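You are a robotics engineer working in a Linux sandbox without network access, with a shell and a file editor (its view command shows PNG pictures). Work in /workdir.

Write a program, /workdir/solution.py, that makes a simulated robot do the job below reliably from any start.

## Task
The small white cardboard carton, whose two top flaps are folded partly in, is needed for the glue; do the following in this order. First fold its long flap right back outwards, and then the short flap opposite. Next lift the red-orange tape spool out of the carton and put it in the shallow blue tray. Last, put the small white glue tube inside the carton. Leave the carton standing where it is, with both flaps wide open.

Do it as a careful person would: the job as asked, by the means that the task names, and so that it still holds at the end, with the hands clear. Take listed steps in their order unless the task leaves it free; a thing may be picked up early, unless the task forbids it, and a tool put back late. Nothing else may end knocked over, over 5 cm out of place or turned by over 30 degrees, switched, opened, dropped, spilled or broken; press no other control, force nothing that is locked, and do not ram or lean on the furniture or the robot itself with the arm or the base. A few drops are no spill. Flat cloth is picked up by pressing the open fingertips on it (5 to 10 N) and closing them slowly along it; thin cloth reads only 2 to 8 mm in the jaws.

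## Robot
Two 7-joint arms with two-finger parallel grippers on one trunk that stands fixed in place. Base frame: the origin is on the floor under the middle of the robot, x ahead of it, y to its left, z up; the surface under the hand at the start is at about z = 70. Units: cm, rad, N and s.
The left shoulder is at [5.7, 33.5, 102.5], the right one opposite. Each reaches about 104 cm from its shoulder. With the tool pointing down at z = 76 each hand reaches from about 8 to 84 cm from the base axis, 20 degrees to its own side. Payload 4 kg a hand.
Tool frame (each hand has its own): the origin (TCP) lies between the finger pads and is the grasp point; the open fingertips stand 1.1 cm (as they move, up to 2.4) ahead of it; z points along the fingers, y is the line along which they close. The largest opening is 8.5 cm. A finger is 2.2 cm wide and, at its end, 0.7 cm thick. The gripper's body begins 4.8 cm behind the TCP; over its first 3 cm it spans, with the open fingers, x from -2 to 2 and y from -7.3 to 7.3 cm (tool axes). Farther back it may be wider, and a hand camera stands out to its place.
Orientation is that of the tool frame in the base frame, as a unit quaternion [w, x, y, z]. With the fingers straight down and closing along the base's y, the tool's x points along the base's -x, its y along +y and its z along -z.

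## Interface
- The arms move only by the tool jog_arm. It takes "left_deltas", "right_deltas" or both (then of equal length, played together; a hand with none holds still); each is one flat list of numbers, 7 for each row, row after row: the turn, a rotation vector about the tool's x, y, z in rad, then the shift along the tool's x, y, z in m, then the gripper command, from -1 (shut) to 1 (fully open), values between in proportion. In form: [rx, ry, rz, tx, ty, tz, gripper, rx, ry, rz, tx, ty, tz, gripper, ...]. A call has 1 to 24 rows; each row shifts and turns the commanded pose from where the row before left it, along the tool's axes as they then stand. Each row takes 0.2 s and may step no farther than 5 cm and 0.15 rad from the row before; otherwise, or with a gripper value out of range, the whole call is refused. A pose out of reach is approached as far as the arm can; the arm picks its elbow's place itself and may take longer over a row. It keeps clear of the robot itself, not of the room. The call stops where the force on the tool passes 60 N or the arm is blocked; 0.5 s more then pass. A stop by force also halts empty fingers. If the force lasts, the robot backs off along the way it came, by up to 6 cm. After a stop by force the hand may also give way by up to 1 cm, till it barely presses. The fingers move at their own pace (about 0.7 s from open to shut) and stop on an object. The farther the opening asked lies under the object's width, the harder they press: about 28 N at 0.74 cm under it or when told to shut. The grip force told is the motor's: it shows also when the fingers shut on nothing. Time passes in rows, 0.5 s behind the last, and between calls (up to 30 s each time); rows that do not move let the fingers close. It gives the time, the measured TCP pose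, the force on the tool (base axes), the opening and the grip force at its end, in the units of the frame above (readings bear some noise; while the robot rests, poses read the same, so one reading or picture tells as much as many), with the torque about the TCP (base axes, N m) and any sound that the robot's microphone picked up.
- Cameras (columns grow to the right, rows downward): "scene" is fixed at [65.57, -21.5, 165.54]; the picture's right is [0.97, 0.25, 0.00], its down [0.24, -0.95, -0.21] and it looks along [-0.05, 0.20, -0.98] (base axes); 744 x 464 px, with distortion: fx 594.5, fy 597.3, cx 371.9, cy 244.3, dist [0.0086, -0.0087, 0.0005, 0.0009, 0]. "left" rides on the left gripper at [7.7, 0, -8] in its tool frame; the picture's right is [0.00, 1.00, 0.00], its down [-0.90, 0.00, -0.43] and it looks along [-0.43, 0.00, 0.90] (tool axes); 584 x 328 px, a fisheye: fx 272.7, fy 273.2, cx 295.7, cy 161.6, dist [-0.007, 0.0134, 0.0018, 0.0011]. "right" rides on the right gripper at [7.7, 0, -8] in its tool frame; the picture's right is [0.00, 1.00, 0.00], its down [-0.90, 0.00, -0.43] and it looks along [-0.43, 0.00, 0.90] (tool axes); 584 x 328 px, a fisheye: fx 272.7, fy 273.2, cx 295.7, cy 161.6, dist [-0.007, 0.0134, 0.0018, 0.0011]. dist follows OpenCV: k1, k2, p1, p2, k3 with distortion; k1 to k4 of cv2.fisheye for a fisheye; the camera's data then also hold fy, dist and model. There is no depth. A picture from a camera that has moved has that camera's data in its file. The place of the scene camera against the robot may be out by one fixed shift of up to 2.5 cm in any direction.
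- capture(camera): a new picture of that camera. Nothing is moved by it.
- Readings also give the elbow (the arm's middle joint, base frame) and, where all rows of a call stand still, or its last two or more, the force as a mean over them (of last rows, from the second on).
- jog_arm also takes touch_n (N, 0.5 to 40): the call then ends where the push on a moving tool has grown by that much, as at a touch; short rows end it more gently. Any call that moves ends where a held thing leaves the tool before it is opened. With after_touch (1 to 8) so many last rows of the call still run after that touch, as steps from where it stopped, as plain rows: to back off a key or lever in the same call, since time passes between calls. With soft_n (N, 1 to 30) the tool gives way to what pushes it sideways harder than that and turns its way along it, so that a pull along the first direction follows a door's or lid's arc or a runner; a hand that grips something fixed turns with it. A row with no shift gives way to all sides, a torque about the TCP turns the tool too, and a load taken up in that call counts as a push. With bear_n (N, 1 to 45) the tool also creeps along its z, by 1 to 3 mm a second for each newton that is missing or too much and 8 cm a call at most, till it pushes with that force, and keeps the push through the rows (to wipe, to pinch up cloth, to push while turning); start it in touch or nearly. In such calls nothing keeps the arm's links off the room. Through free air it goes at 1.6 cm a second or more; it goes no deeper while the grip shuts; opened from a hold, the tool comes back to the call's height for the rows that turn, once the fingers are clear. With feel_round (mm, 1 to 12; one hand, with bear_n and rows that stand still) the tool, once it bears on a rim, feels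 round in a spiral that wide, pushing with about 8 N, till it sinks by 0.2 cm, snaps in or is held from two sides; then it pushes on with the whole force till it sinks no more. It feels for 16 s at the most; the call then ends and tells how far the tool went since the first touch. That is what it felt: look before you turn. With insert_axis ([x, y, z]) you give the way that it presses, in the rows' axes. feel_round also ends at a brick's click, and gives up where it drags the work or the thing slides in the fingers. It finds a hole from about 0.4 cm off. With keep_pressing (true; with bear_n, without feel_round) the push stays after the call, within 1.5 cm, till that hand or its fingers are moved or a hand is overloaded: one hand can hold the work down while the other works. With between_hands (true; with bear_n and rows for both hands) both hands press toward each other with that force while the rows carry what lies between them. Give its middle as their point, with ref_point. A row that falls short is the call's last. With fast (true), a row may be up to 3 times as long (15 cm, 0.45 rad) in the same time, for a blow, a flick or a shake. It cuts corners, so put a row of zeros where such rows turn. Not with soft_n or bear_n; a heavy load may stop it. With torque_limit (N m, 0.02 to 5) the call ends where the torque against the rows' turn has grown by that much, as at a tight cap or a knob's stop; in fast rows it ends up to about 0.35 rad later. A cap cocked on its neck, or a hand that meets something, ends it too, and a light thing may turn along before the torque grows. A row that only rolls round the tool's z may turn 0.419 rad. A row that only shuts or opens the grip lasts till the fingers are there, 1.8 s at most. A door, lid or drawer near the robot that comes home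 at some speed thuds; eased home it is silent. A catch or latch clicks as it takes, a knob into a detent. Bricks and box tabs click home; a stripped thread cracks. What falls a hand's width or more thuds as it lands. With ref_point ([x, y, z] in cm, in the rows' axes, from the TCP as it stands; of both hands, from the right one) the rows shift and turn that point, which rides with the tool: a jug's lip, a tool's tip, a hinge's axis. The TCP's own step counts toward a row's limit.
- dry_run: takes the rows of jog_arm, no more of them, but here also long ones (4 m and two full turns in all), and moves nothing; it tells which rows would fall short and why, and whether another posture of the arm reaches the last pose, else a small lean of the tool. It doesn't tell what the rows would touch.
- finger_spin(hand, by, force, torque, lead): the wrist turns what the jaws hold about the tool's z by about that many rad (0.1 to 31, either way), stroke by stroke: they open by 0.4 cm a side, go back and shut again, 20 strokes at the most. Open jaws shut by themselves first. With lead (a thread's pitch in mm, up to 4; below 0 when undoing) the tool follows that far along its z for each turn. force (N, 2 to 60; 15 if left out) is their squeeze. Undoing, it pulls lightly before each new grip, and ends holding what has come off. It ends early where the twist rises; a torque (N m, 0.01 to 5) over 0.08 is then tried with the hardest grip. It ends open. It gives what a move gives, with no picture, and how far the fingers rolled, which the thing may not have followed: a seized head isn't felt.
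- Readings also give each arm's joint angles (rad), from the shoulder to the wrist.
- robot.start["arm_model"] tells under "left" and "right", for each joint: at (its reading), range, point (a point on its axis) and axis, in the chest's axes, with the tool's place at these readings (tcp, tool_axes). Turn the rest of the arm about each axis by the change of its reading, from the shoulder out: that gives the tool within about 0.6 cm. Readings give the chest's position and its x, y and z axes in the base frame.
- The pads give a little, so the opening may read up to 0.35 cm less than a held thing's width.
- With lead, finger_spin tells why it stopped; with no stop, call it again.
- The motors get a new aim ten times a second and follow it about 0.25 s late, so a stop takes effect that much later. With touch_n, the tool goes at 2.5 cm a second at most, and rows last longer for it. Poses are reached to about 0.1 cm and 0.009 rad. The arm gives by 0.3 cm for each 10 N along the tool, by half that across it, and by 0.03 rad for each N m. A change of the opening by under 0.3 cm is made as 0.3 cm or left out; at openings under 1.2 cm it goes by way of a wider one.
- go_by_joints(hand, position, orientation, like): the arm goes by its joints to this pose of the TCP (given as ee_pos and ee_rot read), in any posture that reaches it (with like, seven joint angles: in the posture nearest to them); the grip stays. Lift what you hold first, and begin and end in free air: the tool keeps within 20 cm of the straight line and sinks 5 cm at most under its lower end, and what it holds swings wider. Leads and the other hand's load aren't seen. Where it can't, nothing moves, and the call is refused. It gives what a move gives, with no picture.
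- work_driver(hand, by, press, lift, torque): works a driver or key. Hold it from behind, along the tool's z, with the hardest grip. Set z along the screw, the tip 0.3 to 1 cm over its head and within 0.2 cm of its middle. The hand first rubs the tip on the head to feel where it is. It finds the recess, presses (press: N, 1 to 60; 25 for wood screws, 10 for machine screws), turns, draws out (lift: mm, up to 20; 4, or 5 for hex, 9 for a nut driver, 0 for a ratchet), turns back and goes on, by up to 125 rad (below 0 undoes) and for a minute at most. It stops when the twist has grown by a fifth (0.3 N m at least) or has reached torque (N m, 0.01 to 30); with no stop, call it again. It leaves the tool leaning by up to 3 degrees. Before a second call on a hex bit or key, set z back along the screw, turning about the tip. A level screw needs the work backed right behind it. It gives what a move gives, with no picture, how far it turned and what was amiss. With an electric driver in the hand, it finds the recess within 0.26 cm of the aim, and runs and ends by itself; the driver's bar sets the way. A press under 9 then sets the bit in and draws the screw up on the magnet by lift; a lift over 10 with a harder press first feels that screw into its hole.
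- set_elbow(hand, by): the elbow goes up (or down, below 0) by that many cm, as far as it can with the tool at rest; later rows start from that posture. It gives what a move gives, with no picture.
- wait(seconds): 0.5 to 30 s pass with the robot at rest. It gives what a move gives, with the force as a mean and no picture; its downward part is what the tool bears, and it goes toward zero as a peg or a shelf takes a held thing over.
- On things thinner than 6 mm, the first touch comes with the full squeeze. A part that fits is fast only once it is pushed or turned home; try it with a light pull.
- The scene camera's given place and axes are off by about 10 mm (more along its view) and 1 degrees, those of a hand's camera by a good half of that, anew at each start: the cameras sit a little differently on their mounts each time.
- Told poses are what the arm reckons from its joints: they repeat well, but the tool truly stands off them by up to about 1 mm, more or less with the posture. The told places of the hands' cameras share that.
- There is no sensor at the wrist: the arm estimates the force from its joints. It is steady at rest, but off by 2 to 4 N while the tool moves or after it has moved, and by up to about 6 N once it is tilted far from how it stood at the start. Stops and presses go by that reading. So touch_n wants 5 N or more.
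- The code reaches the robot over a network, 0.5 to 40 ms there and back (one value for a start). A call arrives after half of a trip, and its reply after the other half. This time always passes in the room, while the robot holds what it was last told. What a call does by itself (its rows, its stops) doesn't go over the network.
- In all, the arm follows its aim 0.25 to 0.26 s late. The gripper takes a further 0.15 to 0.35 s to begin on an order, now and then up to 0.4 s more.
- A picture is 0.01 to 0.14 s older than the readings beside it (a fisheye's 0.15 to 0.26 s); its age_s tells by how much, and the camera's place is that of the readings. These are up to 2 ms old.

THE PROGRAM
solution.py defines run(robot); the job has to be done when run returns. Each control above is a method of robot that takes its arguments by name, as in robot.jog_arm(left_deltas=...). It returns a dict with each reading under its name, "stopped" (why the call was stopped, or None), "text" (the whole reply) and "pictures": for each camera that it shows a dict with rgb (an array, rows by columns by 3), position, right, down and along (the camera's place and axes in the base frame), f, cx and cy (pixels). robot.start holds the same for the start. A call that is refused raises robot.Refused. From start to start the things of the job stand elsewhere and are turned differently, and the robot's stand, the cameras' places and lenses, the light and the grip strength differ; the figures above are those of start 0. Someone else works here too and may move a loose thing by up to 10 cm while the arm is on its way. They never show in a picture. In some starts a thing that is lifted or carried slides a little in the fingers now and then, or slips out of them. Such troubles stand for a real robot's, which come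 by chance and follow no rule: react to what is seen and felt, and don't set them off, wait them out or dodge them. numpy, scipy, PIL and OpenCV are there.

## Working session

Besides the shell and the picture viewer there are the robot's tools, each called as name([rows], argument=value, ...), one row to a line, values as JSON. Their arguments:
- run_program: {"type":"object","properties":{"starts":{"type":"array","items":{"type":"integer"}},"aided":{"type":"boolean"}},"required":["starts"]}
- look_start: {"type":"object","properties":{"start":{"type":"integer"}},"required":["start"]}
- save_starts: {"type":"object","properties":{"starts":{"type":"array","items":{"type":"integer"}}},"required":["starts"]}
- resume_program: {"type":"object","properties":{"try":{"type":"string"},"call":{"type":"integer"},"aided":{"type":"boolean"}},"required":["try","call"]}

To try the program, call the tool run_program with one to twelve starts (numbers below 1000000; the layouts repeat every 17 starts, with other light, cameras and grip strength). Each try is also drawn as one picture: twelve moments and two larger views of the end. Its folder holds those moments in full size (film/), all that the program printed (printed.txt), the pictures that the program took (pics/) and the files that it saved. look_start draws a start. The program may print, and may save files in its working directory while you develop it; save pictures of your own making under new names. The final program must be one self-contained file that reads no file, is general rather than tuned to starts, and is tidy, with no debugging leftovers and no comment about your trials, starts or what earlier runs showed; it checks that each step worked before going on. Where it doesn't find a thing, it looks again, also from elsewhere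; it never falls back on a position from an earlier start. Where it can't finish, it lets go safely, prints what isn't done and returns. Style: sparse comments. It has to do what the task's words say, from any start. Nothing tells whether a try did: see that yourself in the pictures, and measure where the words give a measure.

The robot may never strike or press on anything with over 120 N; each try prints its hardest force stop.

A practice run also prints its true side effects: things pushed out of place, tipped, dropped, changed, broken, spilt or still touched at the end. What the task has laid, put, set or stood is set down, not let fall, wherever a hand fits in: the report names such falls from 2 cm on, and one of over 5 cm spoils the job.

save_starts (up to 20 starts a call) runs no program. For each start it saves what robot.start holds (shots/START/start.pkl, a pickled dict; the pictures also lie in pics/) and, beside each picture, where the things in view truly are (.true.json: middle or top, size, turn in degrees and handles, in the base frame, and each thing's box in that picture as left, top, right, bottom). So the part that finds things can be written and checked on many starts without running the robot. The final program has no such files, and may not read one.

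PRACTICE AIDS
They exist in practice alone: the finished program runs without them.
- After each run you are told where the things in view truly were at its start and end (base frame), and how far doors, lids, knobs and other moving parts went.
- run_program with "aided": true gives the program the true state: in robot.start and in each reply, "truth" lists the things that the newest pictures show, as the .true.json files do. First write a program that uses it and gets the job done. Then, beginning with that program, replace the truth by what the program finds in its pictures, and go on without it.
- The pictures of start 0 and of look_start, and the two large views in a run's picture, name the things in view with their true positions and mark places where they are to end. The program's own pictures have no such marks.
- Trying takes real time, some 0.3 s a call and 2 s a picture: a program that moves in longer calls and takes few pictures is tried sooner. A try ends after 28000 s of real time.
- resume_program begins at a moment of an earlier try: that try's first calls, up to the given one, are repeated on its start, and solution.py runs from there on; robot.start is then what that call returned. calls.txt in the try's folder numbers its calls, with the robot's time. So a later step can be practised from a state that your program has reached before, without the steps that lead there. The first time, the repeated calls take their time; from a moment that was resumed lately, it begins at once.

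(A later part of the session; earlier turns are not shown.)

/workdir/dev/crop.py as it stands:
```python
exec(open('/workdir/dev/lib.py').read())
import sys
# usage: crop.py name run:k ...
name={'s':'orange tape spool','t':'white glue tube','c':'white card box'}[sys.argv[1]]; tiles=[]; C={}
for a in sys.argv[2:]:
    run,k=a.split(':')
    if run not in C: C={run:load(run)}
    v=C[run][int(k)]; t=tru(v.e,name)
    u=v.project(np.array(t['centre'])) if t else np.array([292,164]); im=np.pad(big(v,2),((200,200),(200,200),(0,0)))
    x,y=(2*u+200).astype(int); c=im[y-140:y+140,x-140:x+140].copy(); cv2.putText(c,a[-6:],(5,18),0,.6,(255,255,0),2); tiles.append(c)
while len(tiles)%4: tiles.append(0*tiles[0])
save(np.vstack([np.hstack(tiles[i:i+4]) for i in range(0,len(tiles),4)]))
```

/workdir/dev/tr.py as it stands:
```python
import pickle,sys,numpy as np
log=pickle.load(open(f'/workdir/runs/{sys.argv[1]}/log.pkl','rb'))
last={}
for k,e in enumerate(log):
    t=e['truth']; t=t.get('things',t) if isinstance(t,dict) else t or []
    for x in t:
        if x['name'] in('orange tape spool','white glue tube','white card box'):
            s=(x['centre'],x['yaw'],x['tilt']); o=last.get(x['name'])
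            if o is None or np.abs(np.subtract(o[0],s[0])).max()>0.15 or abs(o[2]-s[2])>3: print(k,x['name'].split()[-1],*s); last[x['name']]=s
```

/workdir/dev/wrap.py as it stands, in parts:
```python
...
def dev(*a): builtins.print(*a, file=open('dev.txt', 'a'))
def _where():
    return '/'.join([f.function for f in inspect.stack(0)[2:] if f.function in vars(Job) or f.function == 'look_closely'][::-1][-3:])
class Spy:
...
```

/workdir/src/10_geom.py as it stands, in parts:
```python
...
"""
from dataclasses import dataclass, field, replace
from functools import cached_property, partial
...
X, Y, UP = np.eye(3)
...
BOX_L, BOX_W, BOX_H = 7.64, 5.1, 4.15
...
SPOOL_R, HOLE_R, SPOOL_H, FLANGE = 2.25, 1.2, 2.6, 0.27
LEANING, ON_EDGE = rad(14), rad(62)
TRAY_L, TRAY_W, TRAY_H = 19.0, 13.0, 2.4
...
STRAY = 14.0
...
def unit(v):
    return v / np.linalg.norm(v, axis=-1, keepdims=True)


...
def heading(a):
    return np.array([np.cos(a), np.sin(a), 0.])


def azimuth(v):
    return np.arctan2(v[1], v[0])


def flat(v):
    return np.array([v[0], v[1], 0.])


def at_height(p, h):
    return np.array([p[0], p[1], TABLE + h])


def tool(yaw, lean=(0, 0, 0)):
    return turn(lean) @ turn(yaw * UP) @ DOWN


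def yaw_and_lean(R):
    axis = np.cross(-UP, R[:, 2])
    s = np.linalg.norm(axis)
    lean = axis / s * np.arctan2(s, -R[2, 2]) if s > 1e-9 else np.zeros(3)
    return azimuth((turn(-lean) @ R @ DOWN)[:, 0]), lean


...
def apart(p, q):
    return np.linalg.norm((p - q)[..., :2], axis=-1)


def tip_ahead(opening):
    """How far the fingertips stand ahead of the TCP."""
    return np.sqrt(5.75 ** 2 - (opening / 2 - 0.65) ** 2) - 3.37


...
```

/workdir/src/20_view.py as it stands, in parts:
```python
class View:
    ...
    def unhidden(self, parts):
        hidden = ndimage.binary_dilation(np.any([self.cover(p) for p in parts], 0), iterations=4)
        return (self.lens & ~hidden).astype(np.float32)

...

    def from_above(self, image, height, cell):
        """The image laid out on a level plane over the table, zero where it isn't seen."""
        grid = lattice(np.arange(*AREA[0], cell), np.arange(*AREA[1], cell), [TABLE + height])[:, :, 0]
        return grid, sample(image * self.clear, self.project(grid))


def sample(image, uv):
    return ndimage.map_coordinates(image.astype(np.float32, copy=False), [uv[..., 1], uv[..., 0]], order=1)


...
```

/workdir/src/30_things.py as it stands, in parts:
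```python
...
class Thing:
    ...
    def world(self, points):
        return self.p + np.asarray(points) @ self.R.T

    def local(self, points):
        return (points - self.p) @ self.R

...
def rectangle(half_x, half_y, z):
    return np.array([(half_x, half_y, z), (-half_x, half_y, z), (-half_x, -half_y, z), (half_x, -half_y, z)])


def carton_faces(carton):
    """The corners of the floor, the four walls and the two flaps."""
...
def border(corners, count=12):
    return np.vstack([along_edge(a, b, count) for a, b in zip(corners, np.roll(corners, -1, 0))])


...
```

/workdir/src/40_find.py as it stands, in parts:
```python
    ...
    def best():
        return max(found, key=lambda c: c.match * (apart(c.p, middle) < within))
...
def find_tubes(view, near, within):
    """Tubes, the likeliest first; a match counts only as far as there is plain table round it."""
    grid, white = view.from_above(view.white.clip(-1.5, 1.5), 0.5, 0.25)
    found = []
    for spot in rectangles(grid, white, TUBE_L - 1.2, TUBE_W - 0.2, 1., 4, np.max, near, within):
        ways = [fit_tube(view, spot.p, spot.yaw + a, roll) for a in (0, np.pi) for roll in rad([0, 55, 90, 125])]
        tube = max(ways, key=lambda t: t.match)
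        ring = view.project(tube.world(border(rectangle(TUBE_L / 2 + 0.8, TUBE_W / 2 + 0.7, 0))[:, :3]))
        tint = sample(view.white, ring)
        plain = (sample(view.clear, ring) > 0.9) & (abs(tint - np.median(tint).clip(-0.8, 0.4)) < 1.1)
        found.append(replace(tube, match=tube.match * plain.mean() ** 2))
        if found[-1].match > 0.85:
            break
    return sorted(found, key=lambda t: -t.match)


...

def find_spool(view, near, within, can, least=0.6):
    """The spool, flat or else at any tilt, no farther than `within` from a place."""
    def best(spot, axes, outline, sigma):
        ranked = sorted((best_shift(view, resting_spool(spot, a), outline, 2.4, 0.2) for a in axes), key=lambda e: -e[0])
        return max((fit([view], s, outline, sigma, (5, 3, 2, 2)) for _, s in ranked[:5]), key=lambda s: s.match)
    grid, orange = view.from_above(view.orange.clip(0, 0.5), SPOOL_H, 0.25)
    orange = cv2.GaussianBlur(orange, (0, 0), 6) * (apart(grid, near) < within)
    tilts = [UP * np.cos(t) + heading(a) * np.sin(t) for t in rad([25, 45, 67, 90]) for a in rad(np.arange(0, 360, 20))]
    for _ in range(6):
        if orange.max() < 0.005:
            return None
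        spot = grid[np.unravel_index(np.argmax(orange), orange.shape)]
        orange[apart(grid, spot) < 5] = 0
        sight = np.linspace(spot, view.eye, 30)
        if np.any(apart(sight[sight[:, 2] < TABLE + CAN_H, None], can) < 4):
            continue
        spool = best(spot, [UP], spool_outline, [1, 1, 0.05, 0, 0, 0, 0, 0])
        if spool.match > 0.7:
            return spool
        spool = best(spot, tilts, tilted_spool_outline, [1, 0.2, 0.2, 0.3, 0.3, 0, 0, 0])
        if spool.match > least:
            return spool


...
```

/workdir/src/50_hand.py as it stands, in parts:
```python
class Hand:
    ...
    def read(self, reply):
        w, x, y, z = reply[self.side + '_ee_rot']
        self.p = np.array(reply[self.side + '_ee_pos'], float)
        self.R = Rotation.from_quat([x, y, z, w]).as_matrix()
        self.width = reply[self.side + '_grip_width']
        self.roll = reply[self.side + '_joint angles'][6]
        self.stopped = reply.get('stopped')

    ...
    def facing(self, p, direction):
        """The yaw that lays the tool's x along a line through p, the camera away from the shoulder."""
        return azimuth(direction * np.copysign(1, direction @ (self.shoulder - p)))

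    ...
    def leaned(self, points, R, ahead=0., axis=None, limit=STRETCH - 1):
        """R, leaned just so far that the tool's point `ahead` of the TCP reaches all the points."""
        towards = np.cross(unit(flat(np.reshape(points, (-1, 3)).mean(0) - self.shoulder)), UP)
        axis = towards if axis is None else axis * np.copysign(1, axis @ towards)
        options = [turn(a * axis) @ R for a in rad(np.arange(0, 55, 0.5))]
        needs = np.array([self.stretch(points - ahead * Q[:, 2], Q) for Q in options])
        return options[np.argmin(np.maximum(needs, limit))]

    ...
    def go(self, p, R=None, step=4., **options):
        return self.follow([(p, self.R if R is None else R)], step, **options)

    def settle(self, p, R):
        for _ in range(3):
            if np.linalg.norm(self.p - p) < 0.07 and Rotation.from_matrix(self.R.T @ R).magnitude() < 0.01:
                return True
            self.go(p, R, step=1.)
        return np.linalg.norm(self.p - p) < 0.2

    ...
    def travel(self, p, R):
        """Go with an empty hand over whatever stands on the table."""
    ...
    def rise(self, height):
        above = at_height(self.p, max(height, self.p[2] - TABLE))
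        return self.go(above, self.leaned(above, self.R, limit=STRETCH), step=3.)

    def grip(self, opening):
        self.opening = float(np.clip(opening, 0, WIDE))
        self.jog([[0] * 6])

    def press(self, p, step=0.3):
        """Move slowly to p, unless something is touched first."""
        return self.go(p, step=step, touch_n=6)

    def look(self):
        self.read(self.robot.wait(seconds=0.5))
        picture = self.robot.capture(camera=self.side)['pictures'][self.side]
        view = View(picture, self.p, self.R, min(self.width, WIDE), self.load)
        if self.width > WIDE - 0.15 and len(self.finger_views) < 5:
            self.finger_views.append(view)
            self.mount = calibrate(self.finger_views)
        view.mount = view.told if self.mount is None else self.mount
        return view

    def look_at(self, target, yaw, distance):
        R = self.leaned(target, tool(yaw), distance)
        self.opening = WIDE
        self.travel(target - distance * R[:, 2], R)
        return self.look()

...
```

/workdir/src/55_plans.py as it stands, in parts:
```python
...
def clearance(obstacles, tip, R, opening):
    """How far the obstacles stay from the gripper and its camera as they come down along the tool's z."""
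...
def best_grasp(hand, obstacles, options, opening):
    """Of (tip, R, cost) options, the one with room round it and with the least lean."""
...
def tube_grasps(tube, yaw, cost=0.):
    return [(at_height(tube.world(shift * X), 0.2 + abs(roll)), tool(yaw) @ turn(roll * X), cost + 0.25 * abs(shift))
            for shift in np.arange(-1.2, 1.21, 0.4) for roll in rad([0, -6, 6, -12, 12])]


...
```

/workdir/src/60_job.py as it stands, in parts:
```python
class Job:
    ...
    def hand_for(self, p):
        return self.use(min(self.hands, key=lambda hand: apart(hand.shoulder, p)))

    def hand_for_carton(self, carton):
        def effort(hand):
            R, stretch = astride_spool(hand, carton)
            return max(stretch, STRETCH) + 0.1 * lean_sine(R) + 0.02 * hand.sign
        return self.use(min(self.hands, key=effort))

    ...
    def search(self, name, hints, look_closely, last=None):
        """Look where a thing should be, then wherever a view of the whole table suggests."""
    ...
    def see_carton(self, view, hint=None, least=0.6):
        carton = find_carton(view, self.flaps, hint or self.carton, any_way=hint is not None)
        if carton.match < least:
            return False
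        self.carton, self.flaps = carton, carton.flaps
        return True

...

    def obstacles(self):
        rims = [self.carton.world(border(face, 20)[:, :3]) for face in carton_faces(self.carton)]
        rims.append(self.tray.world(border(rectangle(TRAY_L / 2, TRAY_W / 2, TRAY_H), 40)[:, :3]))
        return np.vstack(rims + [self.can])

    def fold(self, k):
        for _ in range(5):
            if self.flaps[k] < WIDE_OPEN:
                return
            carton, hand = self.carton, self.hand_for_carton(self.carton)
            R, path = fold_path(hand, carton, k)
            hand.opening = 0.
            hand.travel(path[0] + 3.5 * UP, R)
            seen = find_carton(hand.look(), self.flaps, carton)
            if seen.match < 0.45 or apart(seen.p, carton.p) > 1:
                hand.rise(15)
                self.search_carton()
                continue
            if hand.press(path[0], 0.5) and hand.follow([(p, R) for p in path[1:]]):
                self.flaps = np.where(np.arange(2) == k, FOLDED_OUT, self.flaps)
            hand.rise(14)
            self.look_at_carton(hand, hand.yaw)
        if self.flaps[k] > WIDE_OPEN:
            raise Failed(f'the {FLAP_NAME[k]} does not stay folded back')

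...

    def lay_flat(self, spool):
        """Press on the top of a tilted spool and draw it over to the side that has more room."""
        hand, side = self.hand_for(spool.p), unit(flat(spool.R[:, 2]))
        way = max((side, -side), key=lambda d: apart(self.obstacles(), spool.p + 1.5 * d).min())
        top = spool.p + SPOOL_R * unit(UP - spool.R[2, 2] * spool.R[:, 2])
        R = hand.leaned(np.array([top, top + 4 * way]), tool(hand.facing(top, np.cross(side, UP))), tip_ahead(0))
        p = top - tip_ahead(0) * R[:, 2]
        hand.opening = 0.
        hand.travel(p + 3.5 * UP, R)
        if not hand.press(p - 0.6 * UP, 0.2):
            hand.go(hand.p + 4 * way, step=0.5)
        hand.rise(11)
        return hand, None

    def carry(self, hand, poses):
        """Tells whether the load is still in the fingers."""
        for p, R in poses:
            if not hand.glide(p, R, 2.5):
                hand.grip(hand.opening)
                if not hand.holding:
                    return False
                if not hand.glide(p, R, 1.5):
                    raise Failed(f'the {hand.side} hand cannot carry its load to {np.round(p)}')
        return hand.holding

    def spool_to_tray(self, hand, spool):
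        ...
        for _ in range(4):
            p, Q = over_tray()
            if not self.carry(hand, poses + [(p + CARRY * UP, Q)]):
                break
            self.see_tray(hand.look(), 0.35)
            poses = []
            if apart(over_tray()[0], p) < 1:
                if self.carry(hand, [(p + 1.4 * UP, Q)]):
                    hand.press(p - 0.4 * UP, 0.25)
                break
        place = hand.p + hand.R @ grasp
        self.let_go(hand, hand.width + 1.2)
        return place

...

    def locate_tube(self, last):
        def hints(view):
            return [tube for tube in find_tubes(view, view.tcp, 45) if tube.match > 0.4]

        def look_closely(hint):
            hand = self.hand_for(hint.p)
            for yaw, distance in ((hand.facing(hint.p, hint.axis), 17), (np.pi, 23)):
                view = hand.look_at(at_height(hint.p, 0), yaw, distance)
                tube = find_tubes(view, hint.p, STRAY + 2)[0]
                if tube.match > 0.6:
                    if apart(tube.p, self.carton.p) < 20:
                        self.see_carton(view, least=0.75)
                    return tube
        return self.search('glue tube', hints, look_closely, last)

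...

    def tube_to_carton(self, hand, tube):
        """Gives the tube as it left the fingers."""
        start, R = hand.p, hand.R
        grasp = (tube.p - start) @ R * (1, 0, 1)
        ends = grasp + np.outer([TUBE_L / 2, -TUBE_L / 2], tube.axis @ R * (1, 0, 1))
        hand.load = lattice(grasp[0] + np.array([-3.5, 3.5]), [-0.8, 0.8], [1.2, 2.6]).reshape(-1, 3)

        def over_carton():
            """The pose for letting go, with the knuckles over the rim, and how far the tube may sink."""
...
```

run_program(starts=[37,38,40,47], aided=true)

```text
start 37: the program ran to its end; ended at 232 s after 142 calls; force stops 0; side effects: tape spool tipped; orange tape spool was let fall 4 cm into its place; picture: runs/017_start37/film.png
truly, at the start (base frame, cm): white box lid middle [73.0, 0.7, 76.8], turned to 125.0 degrees (shut 175.0, open 0.0); white box flap middle [73.0, -1.4, 75.9], turned to -125.0 degrees (shut -170.0, open 0.0); orange tape spool middle [73.0, 0.0, 71.4], turned -90.0 degrees; board tray top [70.4, -19.2, 70.2], turned -171.0 degrees; white glue tube middle [73.1, 27.2, 70.5], turned 59.0 degrees; white card box middle [73.0, 0.0, 72.1], turned 0.0 degrees; blue board tray middle [70.4, -19.2, 71.2], turned -171.0 degrees; narrow charger lead tip middle [84.3, -44.3, 70.3], turned 179.0 degrees; steel alcohol dish middle [68.2, -60.2, 71.6], turned -90.0 degrees
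truly, at the end (base frame, cm): white box lid middle [72.7, 5.4, 74.3], turned to 2.7 degrees (shut 175.0, open 0.0); white box flap middle [73.5, -4.7, 74.2], turned to -2.6 degrees (shut -170.0, open 0.0); orange tape spool middle [69.5, -18.3, 72.3], turned -173.0 degrees; board tray top [70.4, -19.2, 70.2], turned -171.0 degrees; white glue tube middle [73.1, 27.2, 70.5], turned 59.0 degrees; white card box middle [73.2, -0.2, 72.1], turned 4.0 degrees; grey scrap tray middle [56.3, -65.2, 71.2], turned -90.0 degrees; steel alcohol dish middle [68.2, -60.2, 71.6], turned -90.0 degrees
truly, parts that move: white box lid turns from 175 (shut) to 0 (open) degrees: 125 at the start, 2.7 to 125 on the way, 2.7 at the end; white box flap turns from -170 (shut) to 0 (open) degrees: -125 at the start, -125 to -2.5 on the way, -2.6 at the end; pliers handle turns from 0 (shut) to 38 (open) degrees: 0 at the start, 0 to 0 on the way, 0 at the end; curved tweezers arm turns from 0 (shut) to 4 (open) degrees: -0 at the start, -0 to -0 on the way, -0 at the end
Stopped: the spool could not be taken to the tray. Not done: putting the spool in the tray; putting the glue tube in the carton; leaving both flaps wide open.

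start 38: the program ran to its end; ended at 402 s after 248 calls; force stops 0; side effects: tape spool was dropped, not set down; orange tape spool was let fall 5 cm into its place; picture: runs/017_start38/film.png
truly, at the start (base frame, cm): white box lid middle [73.0, 0.7, 76.8], turned to 125.0 degrees (shut 175.0, open 0.0); white box flap middle [73.0, -1.4, 75.9], turned to -125.0 degrees (shut -170.0, open 0.0); orange tape spool middle [73.0, 0.0, 71.4], turned -90.0 degrees; board tray top [58.5, -13.9, 70.2], turned 175.0 degrees; white glue tube middle [57.9, 40.6, 70.5], turned 124.0 degrees; white card box middle [73.0, 0.0, 72.1], turned 0.0 degrees; blue board tray middle [58.5, -13.9, 71.2], turned 175.0 degrees
truly, at the end (base frame, cm): white box lid middle [73.0, 5.6, 74.3], turned to 2.8 degrees (shut 175.0, open 0.0); white box flap middle [73.1, -4.6, 74.2], turned to -1.4 degrees (shut -170.0, open 0.0); orange tape spool middle [59.8, -14.9, 71.5], turned -98.0 degrees; board tray top [58.5, -13.9, 70.2], turned 175.0 degrees; white glue tube middle [68.4, 1.2, 73.0], turned -167.0 degrees; white card box middle [73.1, 0.0, 72.1], turned 0.0 degrees; grey scrap tray middle [56.3, -65.2, 71.2], turned -90.0 degrees; steel alcohol dish middle [68.2, -60.2, 71.6], turned -90.0 degrees; blue board tray middle [58.5, -13.9, 71.2], turned 175.0 degrees
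truly, parts that move: white box lid turns from 175 (shut) to 0 (open) degrees: 125 at the start, 2.8 to 125 on the way, 2.8 at the end; white box flap turns from -170 (shut) to 0 (open) degrees: -125 at the start, -125 to -1.4 on the way, -1.4 at the end; screen press knob slides from 0 (shut) to 54 (open) mm: -0 at the start, -0 to -0 on the way, -0 at the end
Stopped: the glue tube could not be laid in the carton. Not done: putting the glue tube in the carton; leaving both flaps wide open.

start 40: the program ran to its end; ended at 517 s after 300 calls; force stops 0; side effects: tape spool tipped; orange tape spool was let fall 3 cm into its place; picture: runs/017_start40/film.png
truly, at the start (base frame, cm): white box lid middle [73.0, -4.3, 76.8], turned to 125.0 degrees (shut 175.0, open 0.0); white box flap middle [73.0, -6.4, 75.9], turned to -125.0 degrees (shut -170.0, open 0.0); orange tape spool middle [73.0, -5.0, 71.4], turned -90.0 degrees; board tray top [62.8, -38.5, 70.2], turned 17.0 degrees; white glue tube middle [58.9, 12.3, 70.5], turned 14.0 degrees; white card box middle [73.0, -5.0, 72.1], turned 0.0 degrees; blue board tray middle [62.8, -38.5, 71.2], turned 17.0 degrees; empty red can middle [81.6, 40.4, 76.8], turned -132.0 degrees
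truly, at the end (base frame, cm): white box lid middle [73.0, 0.6, 74.1], turned to -0.0 degrees (shut 175.0, open 0.0); white box flap middle [73.1, -9.6, 74.2], turned to -0.4 degrees (shut -170.0, open 0.0); orange tape spool middle [66.0, -38.7, 71.5], turned 145.0 degrees; board tray top [62.8, -38.5, 70.2], turned 17.0 degrees; white glue tube middle [68.2, -6.0, 70.6], turned 113.0 degrees; white card box middle [73.0, -5.1, 72.1], turned 0.0 degrees; blue board tray middle [62.8, -38.5, 71.2], turned 17.0 degrees; grey scrap tray middle [56.3, -70.2, 71.2], turned -90.0 degrees; steel alcohol dish middle [68.2, -65.2, 71.6], turned -90.0 degrees
truly, parts that move: white box lid turns from 175 (shut) to 0 (open) degrees: 125 at the start, -0 to 125 on the way, -0 at the end; white box flap turns from -170 (shut) to 0 (open) degrees: -125 at the start, -125 to -0.4 on the way, -0.4 at the end; screen press knob slides from 0 (shut) to 54 (open) mm: -0 at the start, -0 to -0 on the way, -0 at the end; donor phone screen slides from 0 (shut) to 1 (open) mm: 0.1 at the start, 0.1 to 0.1 on the way, 0.1 at the end
Stopped: the glue tube could not be laid in the carton. Not done: putting the glue tube in the carton; leaving both flaps wide open.

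start 47: the program ran to its end; ended at 267 s after 180 calls; force stops 0; side effects: tape spool tipped; picture: runs/017_start47/film.png
truly, at the start (base frame, cm): white box lid middle [78.0, 5.7, 76.8], turned to 125.0 degrees (shut 175.0, open 0.0); white box flap middle [78.0, 3.6, 75.9], turned to -125.0 degrees (shut -170.0, open 0.0); board tray top [77.5, -15.7, 70.2], turned 97.0 degrees; white glue tube middle [69.5, 22.2, 70.5], turned -62.0 degrees; white card box middle [78.0, 5.0, 72.1], turned 0.0 degrees; blue board tray middle [77.5, -15.7, 71.2], turned 97.0 degrees
truly, at the end (base frame, cm): white box lid middle [78.1, 10.8, 74.3], turned to 2.6 degrees (shut 175.0, open 0.0); white box flap middle [78.0, 0.6, 74.2], turned to -2.0 degrees (shut -170.0, open 0.0); orange tape spool middle [77.0, -13.8, 71.5], turned 148.0 degrees; board tray top [77.6, -15.9, 70.2], turned 98.0 degrees; white glue tube middle [77.5, 4.9, 70.7], turned -38.0 degrees; white card box middle [78.1, 5.2, 72.1], turned 0.0 degrees; grey scrap tray middle [61.3, -60.2, 71.2], turned -90.0 degrees; steel alcohol dish middle [73.2, -55.2, 71.6], turned -90.0 degrees
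truly, parts that move: white box lid turns from 175 (shut) to 0 (open) degrees: 125 at the start, 2.6 to 125 on the way, 2.6 at the end; white box flap turns from -170 (shut) to 0 (open) degrees: -125 at the start, -125 to -2 on the way, -2 at the end; pliers handle turns from 0 (shut) to 38 (open) degrees: 0 at the start, 0 to 0 on the way, 0 at the end; curved tweezers arm turns from 0 (shut) to 4 (open) degrees: -0 at the start, -0 to -0 on the way, -0 at the end
The job is done.
```

```bash
cd /workdir && cat > dev/br.sh <<'E'
#!/bin/sh
# brief trace from the first drop
python3 /workdir/dev/tr.py $1 | tail -n +4 | tr '\n' ';' | tr -d '[],'; echo
sed -n "/${2:-DROP}/,\$p" /workdir/runs/$1/dev.txt | grep -v find_tray | sed 's/stopped in row.*(\(.\)[a-z]* hand): the force on.*\(\[.*\]\) \(\[.*\]\)/TOUCH \2 \3/; s/ call [0-9]* [0-9.]* / /; s/search\/look_closely/s/; s/move_spool\///; s/stow_tube\///; s/find_//; s/^ *//; s/  */ /g' | cut -c1-110 | head -${3:-30}
E
chmod +x dev/br.sh; dev/br.sh 017_start37 DROP 16; echo; dev/br.sh 017_start38 'DROP tube' 34;  echo; dev/br.sh 017_start40 'DROP tube' 26; echo; dev/br.sh 017_start47 DROP 0
```

```text
8 spool 67.8 -5.5 71.3 107.0 180;10 spool 69.4 -16.9 72.3 -173.0 90;10 box 73.2 -0.2 72.1 4.0 0;13 spool 69.4 -17.1 72.3 -173.0 90;14 spool 69.5 -17.9 72.3 -173.0 90;15 spool 69.5 -18.1 72.3 -173.0 90;19 spool 69.5 -18.3 72.3 -173.0 90;
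DROP spool [ 66.9 -12.14 78.92] [ -6.06 -12.15 8.92]
grip 3.6 -> 3.59 [ 66.9 -12.15 78.94] lean 5
LOOK 8 right locate_spool/s [ 66.92 -12.17 86.02]
spool [67.81 -5.41 71.37] yaw 90 tilt 0 m 0.88
LOOK 9 right stray_spool [67.78 -5.46 80.66]
spool [68. -5.1 72.61] yaw 70 tilt 46 m 0.83
grip 5.3 -> 5.3 [67.78 -5.46 80.67] lean 0
grip 3.6999999999999997 -> 4.37 [67.96 -5.1 73.43] lean 0
DROP spool [ 69.42 -13.27 78.89] [ -3.54 -13.28 8.89]
grip 3.6999999999999997 -> 3.74 [ 69.42 -13.26 78.89] lean 0
LOOK 10 right locate_spool/s [ 69.45 -13.23 85.97]
spool [ 69.63 -16.89 72.33] yaw -172 tilt 90 m 0.98
STOP call 73 lay_flat TOUCH [41.95 41.85 98.13] [ 69.68 -16.86 76.8 ]
LOOK 11 right locate_spool/s [ 69.64 -16.87 86.01]
spool [ 69.72 -16.91 72.37] yaw 6 tilt 90 m 0.99
STOP call 80 lay_flat TOUCH [41.95 41.85 98.13] [ 69.7 -16.93 76.81]

10 spool 59.8 -14.9 71.5 -98.0 0;13 tube 68.4 1.2 73.0 -167.0 70;
DROP tube [67.49 0.01 78.21] [-5.53 0.03 8.21]
grip 0.7 -> 0.61 [67.49 -0. 78.21] lean 3
LOOK 13 left look_at_carton [72.19 0.36 84.91]
carton [73.06 -0.06 70. ] yaw 0 tilt 0 m 0.97 flaps [3. 0.]
tube_inside False
LOOK 14 right locate_tube/s [67.59 0.11 86.94]
tubes [76.12 -4.68 70.6 ] yaw -77 tilt 1 m 0.23 | [ 57.91 -12.41 70.56] yaw -33 tilt 0 m 0.17
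LOOK 15 right locate_tube/s [67.24 -0.2 93. ]
tubes [76.41 -4.43 70.56] yaw 72 tilt 0 m 0.41 | [ 57.01 -12.67 70.6 ] yaw -11 tilt 1 m 0.27
tubes [58.07 40.92 70.37] yaw 125 tilt 7 m 1.00
tubes [ 71.68 -62.4 70.56] yaw 109 tilt 0 m 0.67 | [ 63. -64.15 70.56] yaw 116 tilt 0 m 0.62
LOOK 16 left locate_tube/s [58.08 40.91 86.94]
tubes [46.72 30.31 70.6 ] yaw 172 tilt 1 m 0.33 | [65.17 50.06 70.56] yaw -76 tilt 0 m 0.14
LOOK 17 left locate_tube/s [58.1 40.93 92.92]
tubes [50. 28.35 70.56] yaw 98 tilt 0 m 0.49 | [46.39 34.8 70.38] yaw 172 tilt 7 m 0.42
LOOK 18 right locate_tube/s [ 71.11 -62.06 86.99]
tubes [ 72.03 -58.74 70.6 ] yaw -91 tilt 1 m 0.53 | [ 63.23 -59.17 70.56] yaw 82 tilt 0 m 0.52
LOOK 19 right locate_tube/s [ 70.36 -61.8 92.95]
tubes [ 63.5 -58.63 70.56] yaw -60 tilt 0 m 0.60 | [ 67.73 -55.94 70.6 ] yaw -177 tilt 1 m 0.54
LOOK 20 right locate_tube/s [ 63.05 -64.24 87.02]
tubes [ 65.26 -56.64 70.6 ] yaw -101 tilt 1 m 0.57 | [ 72.5 -58.52 70.56] yaw 107 tilt 0 m 0.50
LOOK 21 right locate_tube/s [ 62.98 -64.04 93.02]
tubes [ 71.18 -56.78 70.6 ] yaw -53 tilt 1 m 0.60 | [ 64. -60.09 70.56] yaw 55 tilt 0 m 0.57
LOOK 22 right locate_tube/s [ 65.17 -59.8 86.91]
tubes [ 64.81 -57.05 70.6 ] yaw -95 tilt 1 m 0.47 | [ 72.47 -58.81 70.56] yaw 109 tilt 0 m 0.45
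LOOK 23 right locate_tube/s [ 65.3 -59.85 93.08]
tubes [ 63.73 -60.72 70.56] yaw 58 tilt 0 m 0.62 | [ 68.43 -56.16 70.56] yaw 177 tilt 0 m 0.42
LOOK 24 right pick_tube [ 63.69 -60.79 80.61]
tubes [ 64.47 -61.44 70.56] yaw 83 tilt 0 m 0.49 | [ 63.74 -61.36 70.56] yaw -81 tilt 0 m 0.39
grip 2.2 -> 2.15 [ 63.69 -60.79 80.6 ] lean 0
STOP call 135 pick_tube TOUCH [42.01 41.92 98.01] [ 64.5 -61.43 74.77]
grip 2.2 -> 2.15 [ 64.5 -61.42 74.77] lean 0
LOOK 25 right locate_tube/s [ 63.82 -60.7 87.01]
tubes [ 64.78 -60.42 70.6 ] yaw -103 tilt 1 m 0.56 | [ 70.62 -64.12 70.6 ] yaw 41 tilt 1 m 0.26

8 spool 64.3 -28.4 71.3 -100.0 0;10 spool 66.0 -38.7 71.5 145.0 180;13 tube 64.5 -2.3 70.5 59.0 5;16 tube 68.2 -6.0 70.6 113.0 64;
DROP tube [67.5 -4.9 78.75] [-5.52 0.06 8.75]
grip 0.7 -> 0.65 [67.41 -4.93 78.66] lean 9
LOOK 13 left look_at_carton [71.66 -4.21 84.83]
carton [73.14 -5.07 70. ] yaw 0 tilt 0 m 0.95 flaps [ 0. -1.]
tube_inside False
LOOK 14 right locate_tube/s [67.92 -4.91 87.12]
tubes [64.62 -2.18 70.39] yaw 59 tilt 7 m 0.98
carton [73.13 -4.96 70. ] yaw 1 tilt 0 m 0.91 flaps [0. 0.]
LOOK 15 right pick_tube [64.54 -2.2 80.38]
tubes [64.56 -2.2 70.38] yaw 59 tilt 7 m 0.83 | [ 33.35 -71.65 70.38] yaw 105 tilt 7 m 0.00
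grip 2.2 -> 2.17 [64.54 -2.2 80.37] lean 0
grip 0.7 -> 1.22 [64.57 -2.2 72.57] lean 0
DROP tube [69.09 -5.09 78.28] [-4.04 -0.09 8.28]
grip 0.7 -> 0.8 [69.09 -5.08 78.28] lean 0
LOOK 16 right look_at_carton [72.7 -5.14 85.08]
carton [73.08 -4.98 70. ] yaw 0 tilt 0 m 0.98 flaps [0. 0.]
tube_inside False
LOOK 17 right locate_tube/s [69.05 -5.09 86.91]
tubes [75.87 -9.53 70.6 ] yaw -77 tilt 1 m 0.20 | [76.48 -7.82 70.41] yaw 82 tilt 7 m 0.20
LOOK 18 right locate_tube/s [69.11 -5.04 92.99]
tubes [76.44 -8.19 70.6 ] yaw 82 tilt 1 m 0.20 | [69.09 -9.43 70.38] yaw 93 tilt 7 m 0.20
tubes [59.04 12.37 70.39] yaw 13 tilt 7 m 0.88 | [84.61 41.58 70.56] yaw -149 tilt 0 m 0.01
tubes [59. 12.67 70.4 ] yaw 15 tilt 7 m 0.85 | [ 67.81 -65. 70.56] yaw 5 tilt 0 m 0.55
LOOK 19 left locate_tube/s [58.87 12.45 86.92]
tubes [44.61 6.96 70.56] yaw -57 tilt 0 m 0.35 | [45.7 12.77 70.38] yaw -174 tilt 7 m 0.31
LOOK 20 left locate_tube/s [58.98 12.23 92.9 ]

8 spool 70.3 -2.1 71.3 -149.0 0;8 box 78.0 5.2 72.1 0.0 0;10 spool 72.4 -0.8 71.3 155.0 180;14 spool 77.1 -13.6 77.6 153.0 158;15 spool 77.0 -13.8 71.5 148.0 180;18 tube 70.1 2.3 70.4 -7.0 165;25 tube 69.2 4.6 70.4 -72.0 165;28 tube 77.5 4.9 70.7 -38.0 124;
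```

```bash
cd /workdir && python3 dev/crop.py t 017_start38:13 017_start38:14 017_start38:15 017_start40:16 017_start40:17 017_start40:18 017_start47:18 017_start47:25; dev/br.sh 017_start47 'DROP tube' 40 | tail -n +2 | cut -c1-90
```

```text
DROP tube [71.06 4.88 78.58] [-6.97 -0.04 8.58]
grip 0.7 -> 0.76 [71.06 4.88 78.58] lean 8
LOOK 18 left look_at_carton [76.45 5.49 84.84]
carton [78.18 5.16 70. ] yaw -0 tilt 0 m 0.99 flaps [2. 1.]
tube_inside False
LOOK 19 left locate_tube/s [71.12 4.94 87.02]
tubes [70.29 2.29 70.38] yaw -6 tilt 7 m 0.52 | [68.09 2.17 70.59] yaw 12 tilt 1 m 0.35
LOOK 20 left locate_tube/s [70.42 5.28 92.93]
tubes [70.32 2.27 70.37] yaw -6 tilt 7 m 0.63 | [81.82 0.68 70.38] yaw 85 tilt 7 m 0.34
carton [78.29 5.13 70. ] yaw -0 tilt 0 m 0.96 flaps [ 2. -0.]
LOOK 21 left pick_tube [70.32 2.32 80.4 ]
tubes [70.19 2.29 70.39] yaw -6 tilt 7 m 0.42 | [72.83 0.27 70.56] yaw 127 tilt 0 m 0.20
LOOK 22 left locate_tube/s [70.06 2.37 87. ]
tubes [70.3 2.3 70.39] yaw -6 tilt 7 m 0.53 | [53.4 4.11 70.6 ] yaw 15 tilt 1 m 0.33
LOOK 23 left locate_tube/s [69.38 2.67 92.94]
tubes [70.29 2.3 70.38] yaw -7 tilt 7 m 0.78 | [ 75.76 -11.78 70.6 ] yaw -15 tilt 1 m 0.37
carton [78.3 5.17 70. ] yaw -0 tilt 0 m 0.93 flaps [ 2. -1.]
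LOOK 24 left pick_tube [70.36 2.39 80.5 ]
tubes [70.14 2.31 70.39] yaw -7 tilt 7 m 0.53 | [72.12 2.29 70.59] yaw -173 tilt 1 m 0.27
grip 2.2 -> 2.21 [70.36 2.38 80.38] lean 0
grip 0.7 -> 1.16 [70.22 2.25 72.55] lean 0
DROP tube [73.9 5.22 78.61] [-4.4 0.03 8.61]
grip 0.7 -> 0.69 [73.9 5.22 78.62] lean 8
LOOK 25 left look_at_carton [76.67 5.73 84.89]
carton [78.2 5.15 70. ] yaw -0 tilt 0 m 0.99 flaps [2. 0.]
tube_inside False
LOOK 26 left locate_tube/s [72.97 5.69 86.9 ]
tubes [69.43 4.67 70.59] yaw -78 tilt 1 m 0.95
carton [78.22 5.12 70. ] yaw -0 tilt 0 m 0.94 flaps [2. 1.]
LOOK 27 left pick_tube [69.35 4.67 80.61]
tubes [69.23 4.52 70.39] yaw -71 tilt 7 m 0.96
grip 2.2 -> 2.21 [69.35 4.64 80.63] lean 0
grip 0.7 -> 1.16 [69.23 4.54 72.58] lean 0
DROP tube [75.1 5.2 78.7] [-3.12 0.07 8.7 ]
grip 0.7 -> 0.73 [75.1 5.2 78.71] lean 8
LOOK 28 left look_at_carton [76.64 5.72 84.78]
carton [78.16 5.13 70. ] yaw -0 tilt 0 m 0.99 flaps [2. 0.]
tube_inside True
END 267.3 calls 180 looks 29
```

View /workdir/v/a.png

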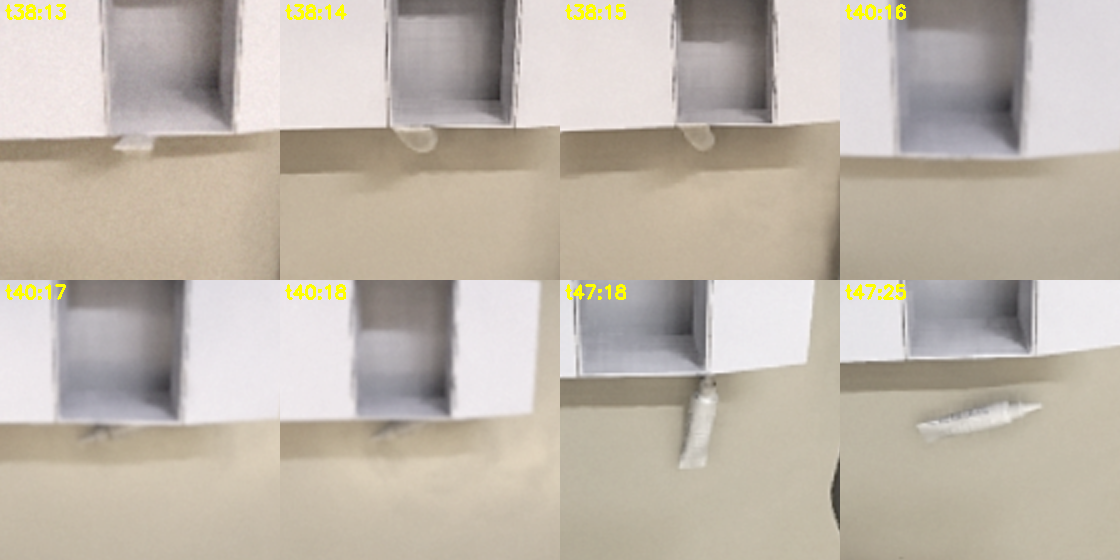

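```bash
cd /workdir && python3 - <<'E'
def sub(p,a,b):
    s=open(p).read(); assert s.count(a)==1,(p,a,s.count(a)); open(p,'w').write(s.replace(a,b))
def between(p,a,b,new):
    s=open(p).read(); i=s.index(a); j=s.index(b,i); open(p,'w').write(s[:i]+new+s[j:])
F='src/40_find.py'; J='src/60_job.py'; V='src/20_view.py'
sub(V,'''    def from_above(self''','''    def without(self, faces):
        """The same view, with these faces in the room counted as hiding it."""
        view = copy(self)
        view.clear = self.clear * self.unhidden([(face - self.tcp) @ self.R for face in faces])
        return view

    def from_above(self''')
sub('src/10_geom.py','from dataclasses','from copy import copy\nfrom dataclasses')
sub(F,'''        tint = sample(view.white, ring)
        plain = (sample(view.clear, ring) > 0.9) & (abs(tint - np.median(tint).clip(-0.8, 0.4)) < 1.1)
        found.append(replace(tube, match=tube.match * plain.mean() ** 2))
''','''        tint = sample(view.white, ring[sample(view.clear, ring) > 0.9])
        plain = np.sum(abs(tint - np.median(np.r_[tint, 0]).clip(-0.8, 0.4)) < 1.1) / max(len(tint), 0.6 * len(ring))
        found.append(replace(tube, match=tube.match * plain ** 2))
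''')
sub(F,'''        spool = best(spot, [UP], spool_outline, [1, 1, 0.05, 0, 0, 0, 0, 0])
        if spool.match > 0.7:
            return spool
        spool = best(spot, tilts, tilted_spool_outline, [1, 0.2, 0.2, 0.3, 0.3, 0, 0, 0])
        if spool.match > least:
''','''        level = best(spot, [UP], spool_outline, [1, 1, 0.05, 0, 0, 0, 0, 0])
        tilted = best(spot, tilts, tilted_spool_outline, [1, 0.2, 0.2, 0.3, 0.3, 0, 0, 0])
        spool = level if level.match > max(tilted.match - 0.3, least) else tilted
        if spool.match > least:
''')
sub(F,'can, least=0.6)','can, least=0.55)')
between(J,'    def obstacles','    def fold(','''    def obstacles(self):
        steps = np.linspace(0, 1, 14)
        card = [np.linspace(a + (d - a) * t, b + (c - b) * t, 18) for a, b, c, d in carton_faces(self.carton)[1:] for t in steps]
        rim = border(rectangle(TRAY_L / 2, TRAY_W / 2, TRAY_H), 40)[:, :3]
        return np.vstack([self.carton.world(np.vstack(card)), self.tray.world(rim), self.can])

''')
between(J,'    def lay_flat','    def carry','''    def lay_flat(self, spool):
        """Push over a spool that stands on edge, or press down the high side of one that leans."""
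        hand, side = self.hand_for(spool.p), unit(flat(spool.R[:, 2]))
        way = max((side, -side), key=lambda d: apart(self.obstacles(), spool.p + 1.5 * d).min())
        top = spool.p + SPOOL_R * unit(UP - spool.R[2, 2] * spool.R[:, 2])
        path = [top - 2.8 * way - 0.7 * UP, top + 1.5 * way - 0.7 * UP] if spool.tilt > ON_EDGE else [top - UP]
        hand.poke(path, hand.facing(top, np.cross(side, UP)))
        return hand, None

''')
sub(J,"hand.press(p - 0.4 * UP, 0.25)","hand.press(p - 1.2 * UP, 0.25)")
between(J,'    def locate_tube','    def tube_to_carton','''    def see_tubes(self, view, near, within):
        return find_tubes(view.without(self.carton.world(carton_faces(self.carton))), near, within)

    def look_for_tube(self, hint):
        hand = self.hand_for(hint.p)
        for yaw, distance in ((hand.facing(hint.p, hint.axis), 17), (0, 17), (np.pi, 23)):
            view = hand.look_at(at_height(hint.p, 0), yaw, distance)
            if apart(hint.p, self.carton.p) < 20:
                self.see_carton(view, least=0.75)
            tube = self.see_tubes(view, hint.p, STRAY + 2)[0]
            if tube.match > 0.7:
                return tube

    def locate_tube(self, last):
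        def hints(view):
            return [tube for tube in find_tubes(view, view.tcp, 45) if tube.match > 0.4]
        if last is not None and apart(last.p, self.carton.p) < 8:
            tube = self.look_for_tube(last)
            if tube is not None:
                return tube
            self.sweep_end_wall()
        return self.search('glue tube', hints, self.look_for_tube, last)

    def sweep_end_wall(self):
        """Tip over a tube that may have come to stand against the carton's near end."""
        hand = self.hand_for_carton(self.carton)
        x = np.copysign(BOX_L / 2 + 1.5, self.carton.local(hand.shoulder)[0])
        hand.poke(self.carton.world([(x, -4.5, 3), (x, 2.5, 3)]), hand.facing(self.carton.p, self.carton.axis))

    def draw_clear(self, hand, tube):
        """Draw the tube away from what it lies beside, with the fingertips on top of it."""
        obstacles = self.obstacles()
        top = max(tube.world(np.outer([-1.5, -0.5, 0.5, 1.5], X)), key=lambda p: apart(obstacles, p).min())
        away = flat(top - obstacles[np.argmin(apart(obstacles, top))])
        top = at_height(top + unit(away) * max(1.5 - np.linalg.norm(away), 0), 0.4)
        hand.poke([top, top + 3.5 * unit(away)], hand.facing(top, away), bear_n=4)

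    def pick_tube(self, tube):
        hand = self.hand_for(tube.p)
        yaw = hand.facing(tube.p, tube.axis)
        tip, R = best_grasp(hand, self.obstacles(), tube_grasps(tube, yaw) + tube_grasps(tube, yaw + np.pi, 0.8), 2.2)
        if clearance(self.obstacles(), tip, R, 2.2) < 0:
            self.draw_clear(hand, tube)
            return hand, None
        seen = self.see_tubes(hand.look_at(tube.p, yaw_and_lean(R)[0], 10), tube.p, 3)[0]
        if seen.match < 0.45 or apart(seen.p, tube.p) > 1.5:
            return hand, None
        yaw = azimuth(seen.axis * (seen.axis @ heading(hand.yaw)))
        tip, R = best_grasp(hand, self.obstacles(), tube_grasps(seen, yaw), 2.2)
        p = tip - tip_ahead(1.2) * R[:, 2] + 1.1 * abs(R[2, 0]) * UP
        hand.grip(2.2)
        hand.settle(p - 4.5 * R[:, 2], R)
        hand.press(p, 0.4)
        if np.linalg.norm(hand.p - p) < 0.35:
            hand.grip(0.7)
        if not (hand.holding and 0.95 < hand.width < 1.6):
            hand.grip(2.2)
            hand.go(p - 7 * R[:, 2], step=1.5)
            return hand, None
        return hand, seen

''')
sub('src/50_hand.py','''    def look(self):''','''    def poke(self, places, yaw, **options):
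        """Lower the shut fingertips towards the first place, then move them as the others lie from it."""
        R = self.leaned(np.array(places), tool(yaw), tip_ahead(0))
        start = places[0] - tip_ahead(0) * R[:, 2]
        self.opening = 0.
        self.travel(at_height(start, 9.5), R)
        self.press(start)
        for place in places[1:]:
            self.go(self.p + place - places[0], step=0.5, **options)
        self.rise(11)

    def look(self):''')
E
sed -i "s/or f.function == 'look_closely'/or f.function in ('look_closely', 'poke')/" dev/wrap.py
echo 'DROPS = dict(spool=[(0.8, 2.2), (-1.5, 0.8)], tube=[(5, 7), (3.8, 5), (2.8, 3.8)])' > dev/d1.py; ./mk.sh dev/drop.py dev/d1.py; for r in 37 38 40; do grep -E 'DROP' -A2 runs/017_start$r/dev.txt | grep LOOK | cut -c1-30; done
```

```text
1284 solution.py
LOOK 8 call 54 80.6 right loca
LOOK 10 call 71 103.0 right lo
LOOK 8 call 51 76.9 right loca
LOOK 10 call 70 102.1 left loc
LOOK 13 call 90 134.2 left sto
LOOK 8 call 51 75.7 right loca
LOOK 10 call 68 98.0 right loc
LOOK 13 call 91 135.9 left sto
LOOK 16 call 115 171.1 right s
```

run_program(starts=[37,38,40], aided=true)

```text
start 37: the program ran to its end; ended at 211 s after 141 calls; force stops 0; side effects: tape spool tipped; orange tape spool was let fall 4 cm into its place; picture: runs/018_start37/film.png
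truly, at the start (base frame, cm): white box lid middle [73.0, 0.7, 76.8], turned to 125.0 degrees (shut 175.0, open 0.0); white box flap middle [73.0, -1.4, 75.9], turned to -125.0 degrees (shut -170.0, open 0.0); orange tape spool middle [73.0, 0.0, 71.4], turned -90.0 degrees; board tray top [70.4, -19.2, 70.2], turned -171.0 degrees; white glue tube middle [73.1, 27.2, 70.5], turned 59.0 degrees; white card box middle [73.0, 0.0, 72.1], turned 0.0 degrees; blue board tray middle [70.4, -19.2, 71.2], turned -171.0 degrees; narrow charger lead tip middle [84.3, -44.3, 70.3], turned 179.0 degrees; steel alcohol dish middle [68.2, -60.2, 71.6], turned -90.0 degrees
truly, at the end (base frame, cm): white box lid middle [72.9, 5.6, 74.3], turned to 2.2 degrees (shut 175.0, open 0.0); white box flap middle [72.9, -4.6, 74.2], turned to -2.7 degrees (shut -170.0, open 0.0); orange tape spool middle [67.1, -17.7, 72.3], turned -168.0 degrees; board tray top [70.4, -19.2, 70.2], turned -171.0 degrees; white glue tube middle [73.1, 27.2, 70.5], turned 59.0 degrees; white card box middle [72.9, -0.1, 72.1], turned 0.0 degrees; grey scrap tray middle [56.3, -65.2, 71.2], turned -90.0 degrees; steel alcohol dish middle [68.2, -60.2, 71.6], turned -90.0 degrees
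truly, parts that move: white box lid turns from 175 (shut) to 0 (open) degrees: 125 at the start, 2.2 to 125 on the way, 2.2 at the end; white box flap turns from -170 (shut) to 0 (open) degrees: -125 at the start, -125 to -2.7 on the way, -2.7 at the end; pliers handle turns from 0 (shut) to 38 (open) degrees: 0 at the start, 0 to 0 on the way, 0 at the end; curved tweezers arm turns from 0 (shut) to 4 (open) degrees: -0 at the start, -0 to -0 on the way, -0 at the end
Stopped: the spool could not be taken to the tray. Not done: putting the spool in the tray; putting the glue tube in the carton; leaving both flaps wide open.

start 38: the program ran to its end; ended at 222 s after 147 calls; force stops 0; side effects: tape spool tipped; tape spool was dropped, not set down; picture: runs/018_start38/film.png
truly, at the start (base frame, cm): white box lid middle [73.0, 0.7, 76.8], turned to 125.0 degrees (shut 175.0, open 0.0); white box flap middle [73.0, -1.4, 75.9], turned to -125.0 degrees (shut -170.0, open 0.0); orange tape spool middle [73.0, 0.0, 71.4], turned -90.0 degrees; board tray top [58.5, -13.9, 70.2], turned 175.0 degrees; white glue tube middle [57.9, 40.6, 70.5], turned 124.0 degrees; white card box middle [73.0, 0.0, 72.1], turned 0.0 degrees; blue board tray middle [58.5, -13.9, 71.2], turned 175.0 degrees
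truly, at the end (base frame, cm): white box lid middle [73.1, 5.5, 74.3], turned to 3.0 degrees (shut 175.0, open 0.0); white box flap middle [73.1, -4.7, 74.3], turned to -3.5 degrees (shut -170.0, open 0.0); orange tape spool middle [65.1, -18.2, 72.3], turned 87.0 degrees; board tray top [58.5, -13.7, 70.2], turned 176.0 degrees; white glue tube middle [57.9, 40.6, 70.5], turned 124.0 degrees; white card box middle [73.1, -0.1, 72.1], turned 0.0 degrees; grey scrap tray middle [56.3, -65.2, 71.2], turned -90.0 degrees; steel alcohol dish middle [68.2, -60.2, 71.6], turned -90.0 degrees; blue board tray middle [58.5, -13.7, 71.2], turned 176.0 degrees
truly, parts that move: white box lid turns from 175 (shut) to 0 (open) degrees: 125 at the start, 3 to 125 on the way, 3 at the end; white box flap turns from -170 (shut) to 0 (open) degrees: -125 at the start, -125 to -3.5 on the way, -3.5 at the end
Stopped: the spool could not be taken to the tray. Not done: putting the spool in the tray; putting the glue tube in the carton; leaving both flaps wide open.

start 40: the program ran to its end; ended at 215 s after 149 calls; force stops 0; side effects: tape spool tipped; picture: runs/018_start40/film.png
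truly, at the start (base frame, cm): white box lid middle [73.0, -4.3, 76.8], turned to 125.0 degrees (shut 175.0, open 0.0); white box flap middle [73.0, -6.4, 75.9], turned to -125.0 degrees (shut -170.0, open 0.0); orange tape spool middle [73.0, -5.0, 71.4], turned -90.0 degrees; board tray top [62.8, -38.5, 70.2], turned 17.0 degrees; white glue tube middle [58.9, 12.3, 70.5], turned 14.0 degrees; white card box middle [73.0, -5.0, 72.1], turned 0.0 degrees; blue board tray middle [62.8, -38.5, 71.2], turned 17.0 degrees; empty red can middle [81.6, 40.4, 76.8], turned -132.0 degrees
truly, at the end (base frame, cm): white box lid middle [73.0, 0.6, 74.2], turned to 0.5 degrees (shut 175.0, open 0.0); white box flap middle [73.0, -9.6, 74.2], turned to -2.0 degrees (shut -170.0, open 0.0); orange tape spool middle [61.0, -36.1, 72.3], turned -168.0 degrees; board tray top [62.8, -38.5, 70.2], turned 17.0 degrees; white glue tube middle [58.9, 12.3, 70.5], turned 14.0 degrees; white card box middle [73.0, -5.1, 72.1], turned 0.0 degrees; blue board tray middle [62.8, -38.5, 71.2], turned 17.0 degrees; grey scrap tray middle [56.3, -70.2, 71.2], turned -90.0 degrees; steel alcohol dish middle [68.2, -65.2, 71.6], turned -90.0 degrees
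truly, parts that move: white box lid turns from 175 (shut) to 0 (open) degrees: 125 at the start, 0.5 to 125 on the way, 0.5 at the end; white box flap turns from -170 (shut) to 0 (open) degrees: -125 at the start, -125 to -2 on the way, -2 at the end
Stopped: the spool could not be taken to the tray. Not done: putting the spool in the tray; putting the glue tube in the carton; leaving both flaps wide open.
```

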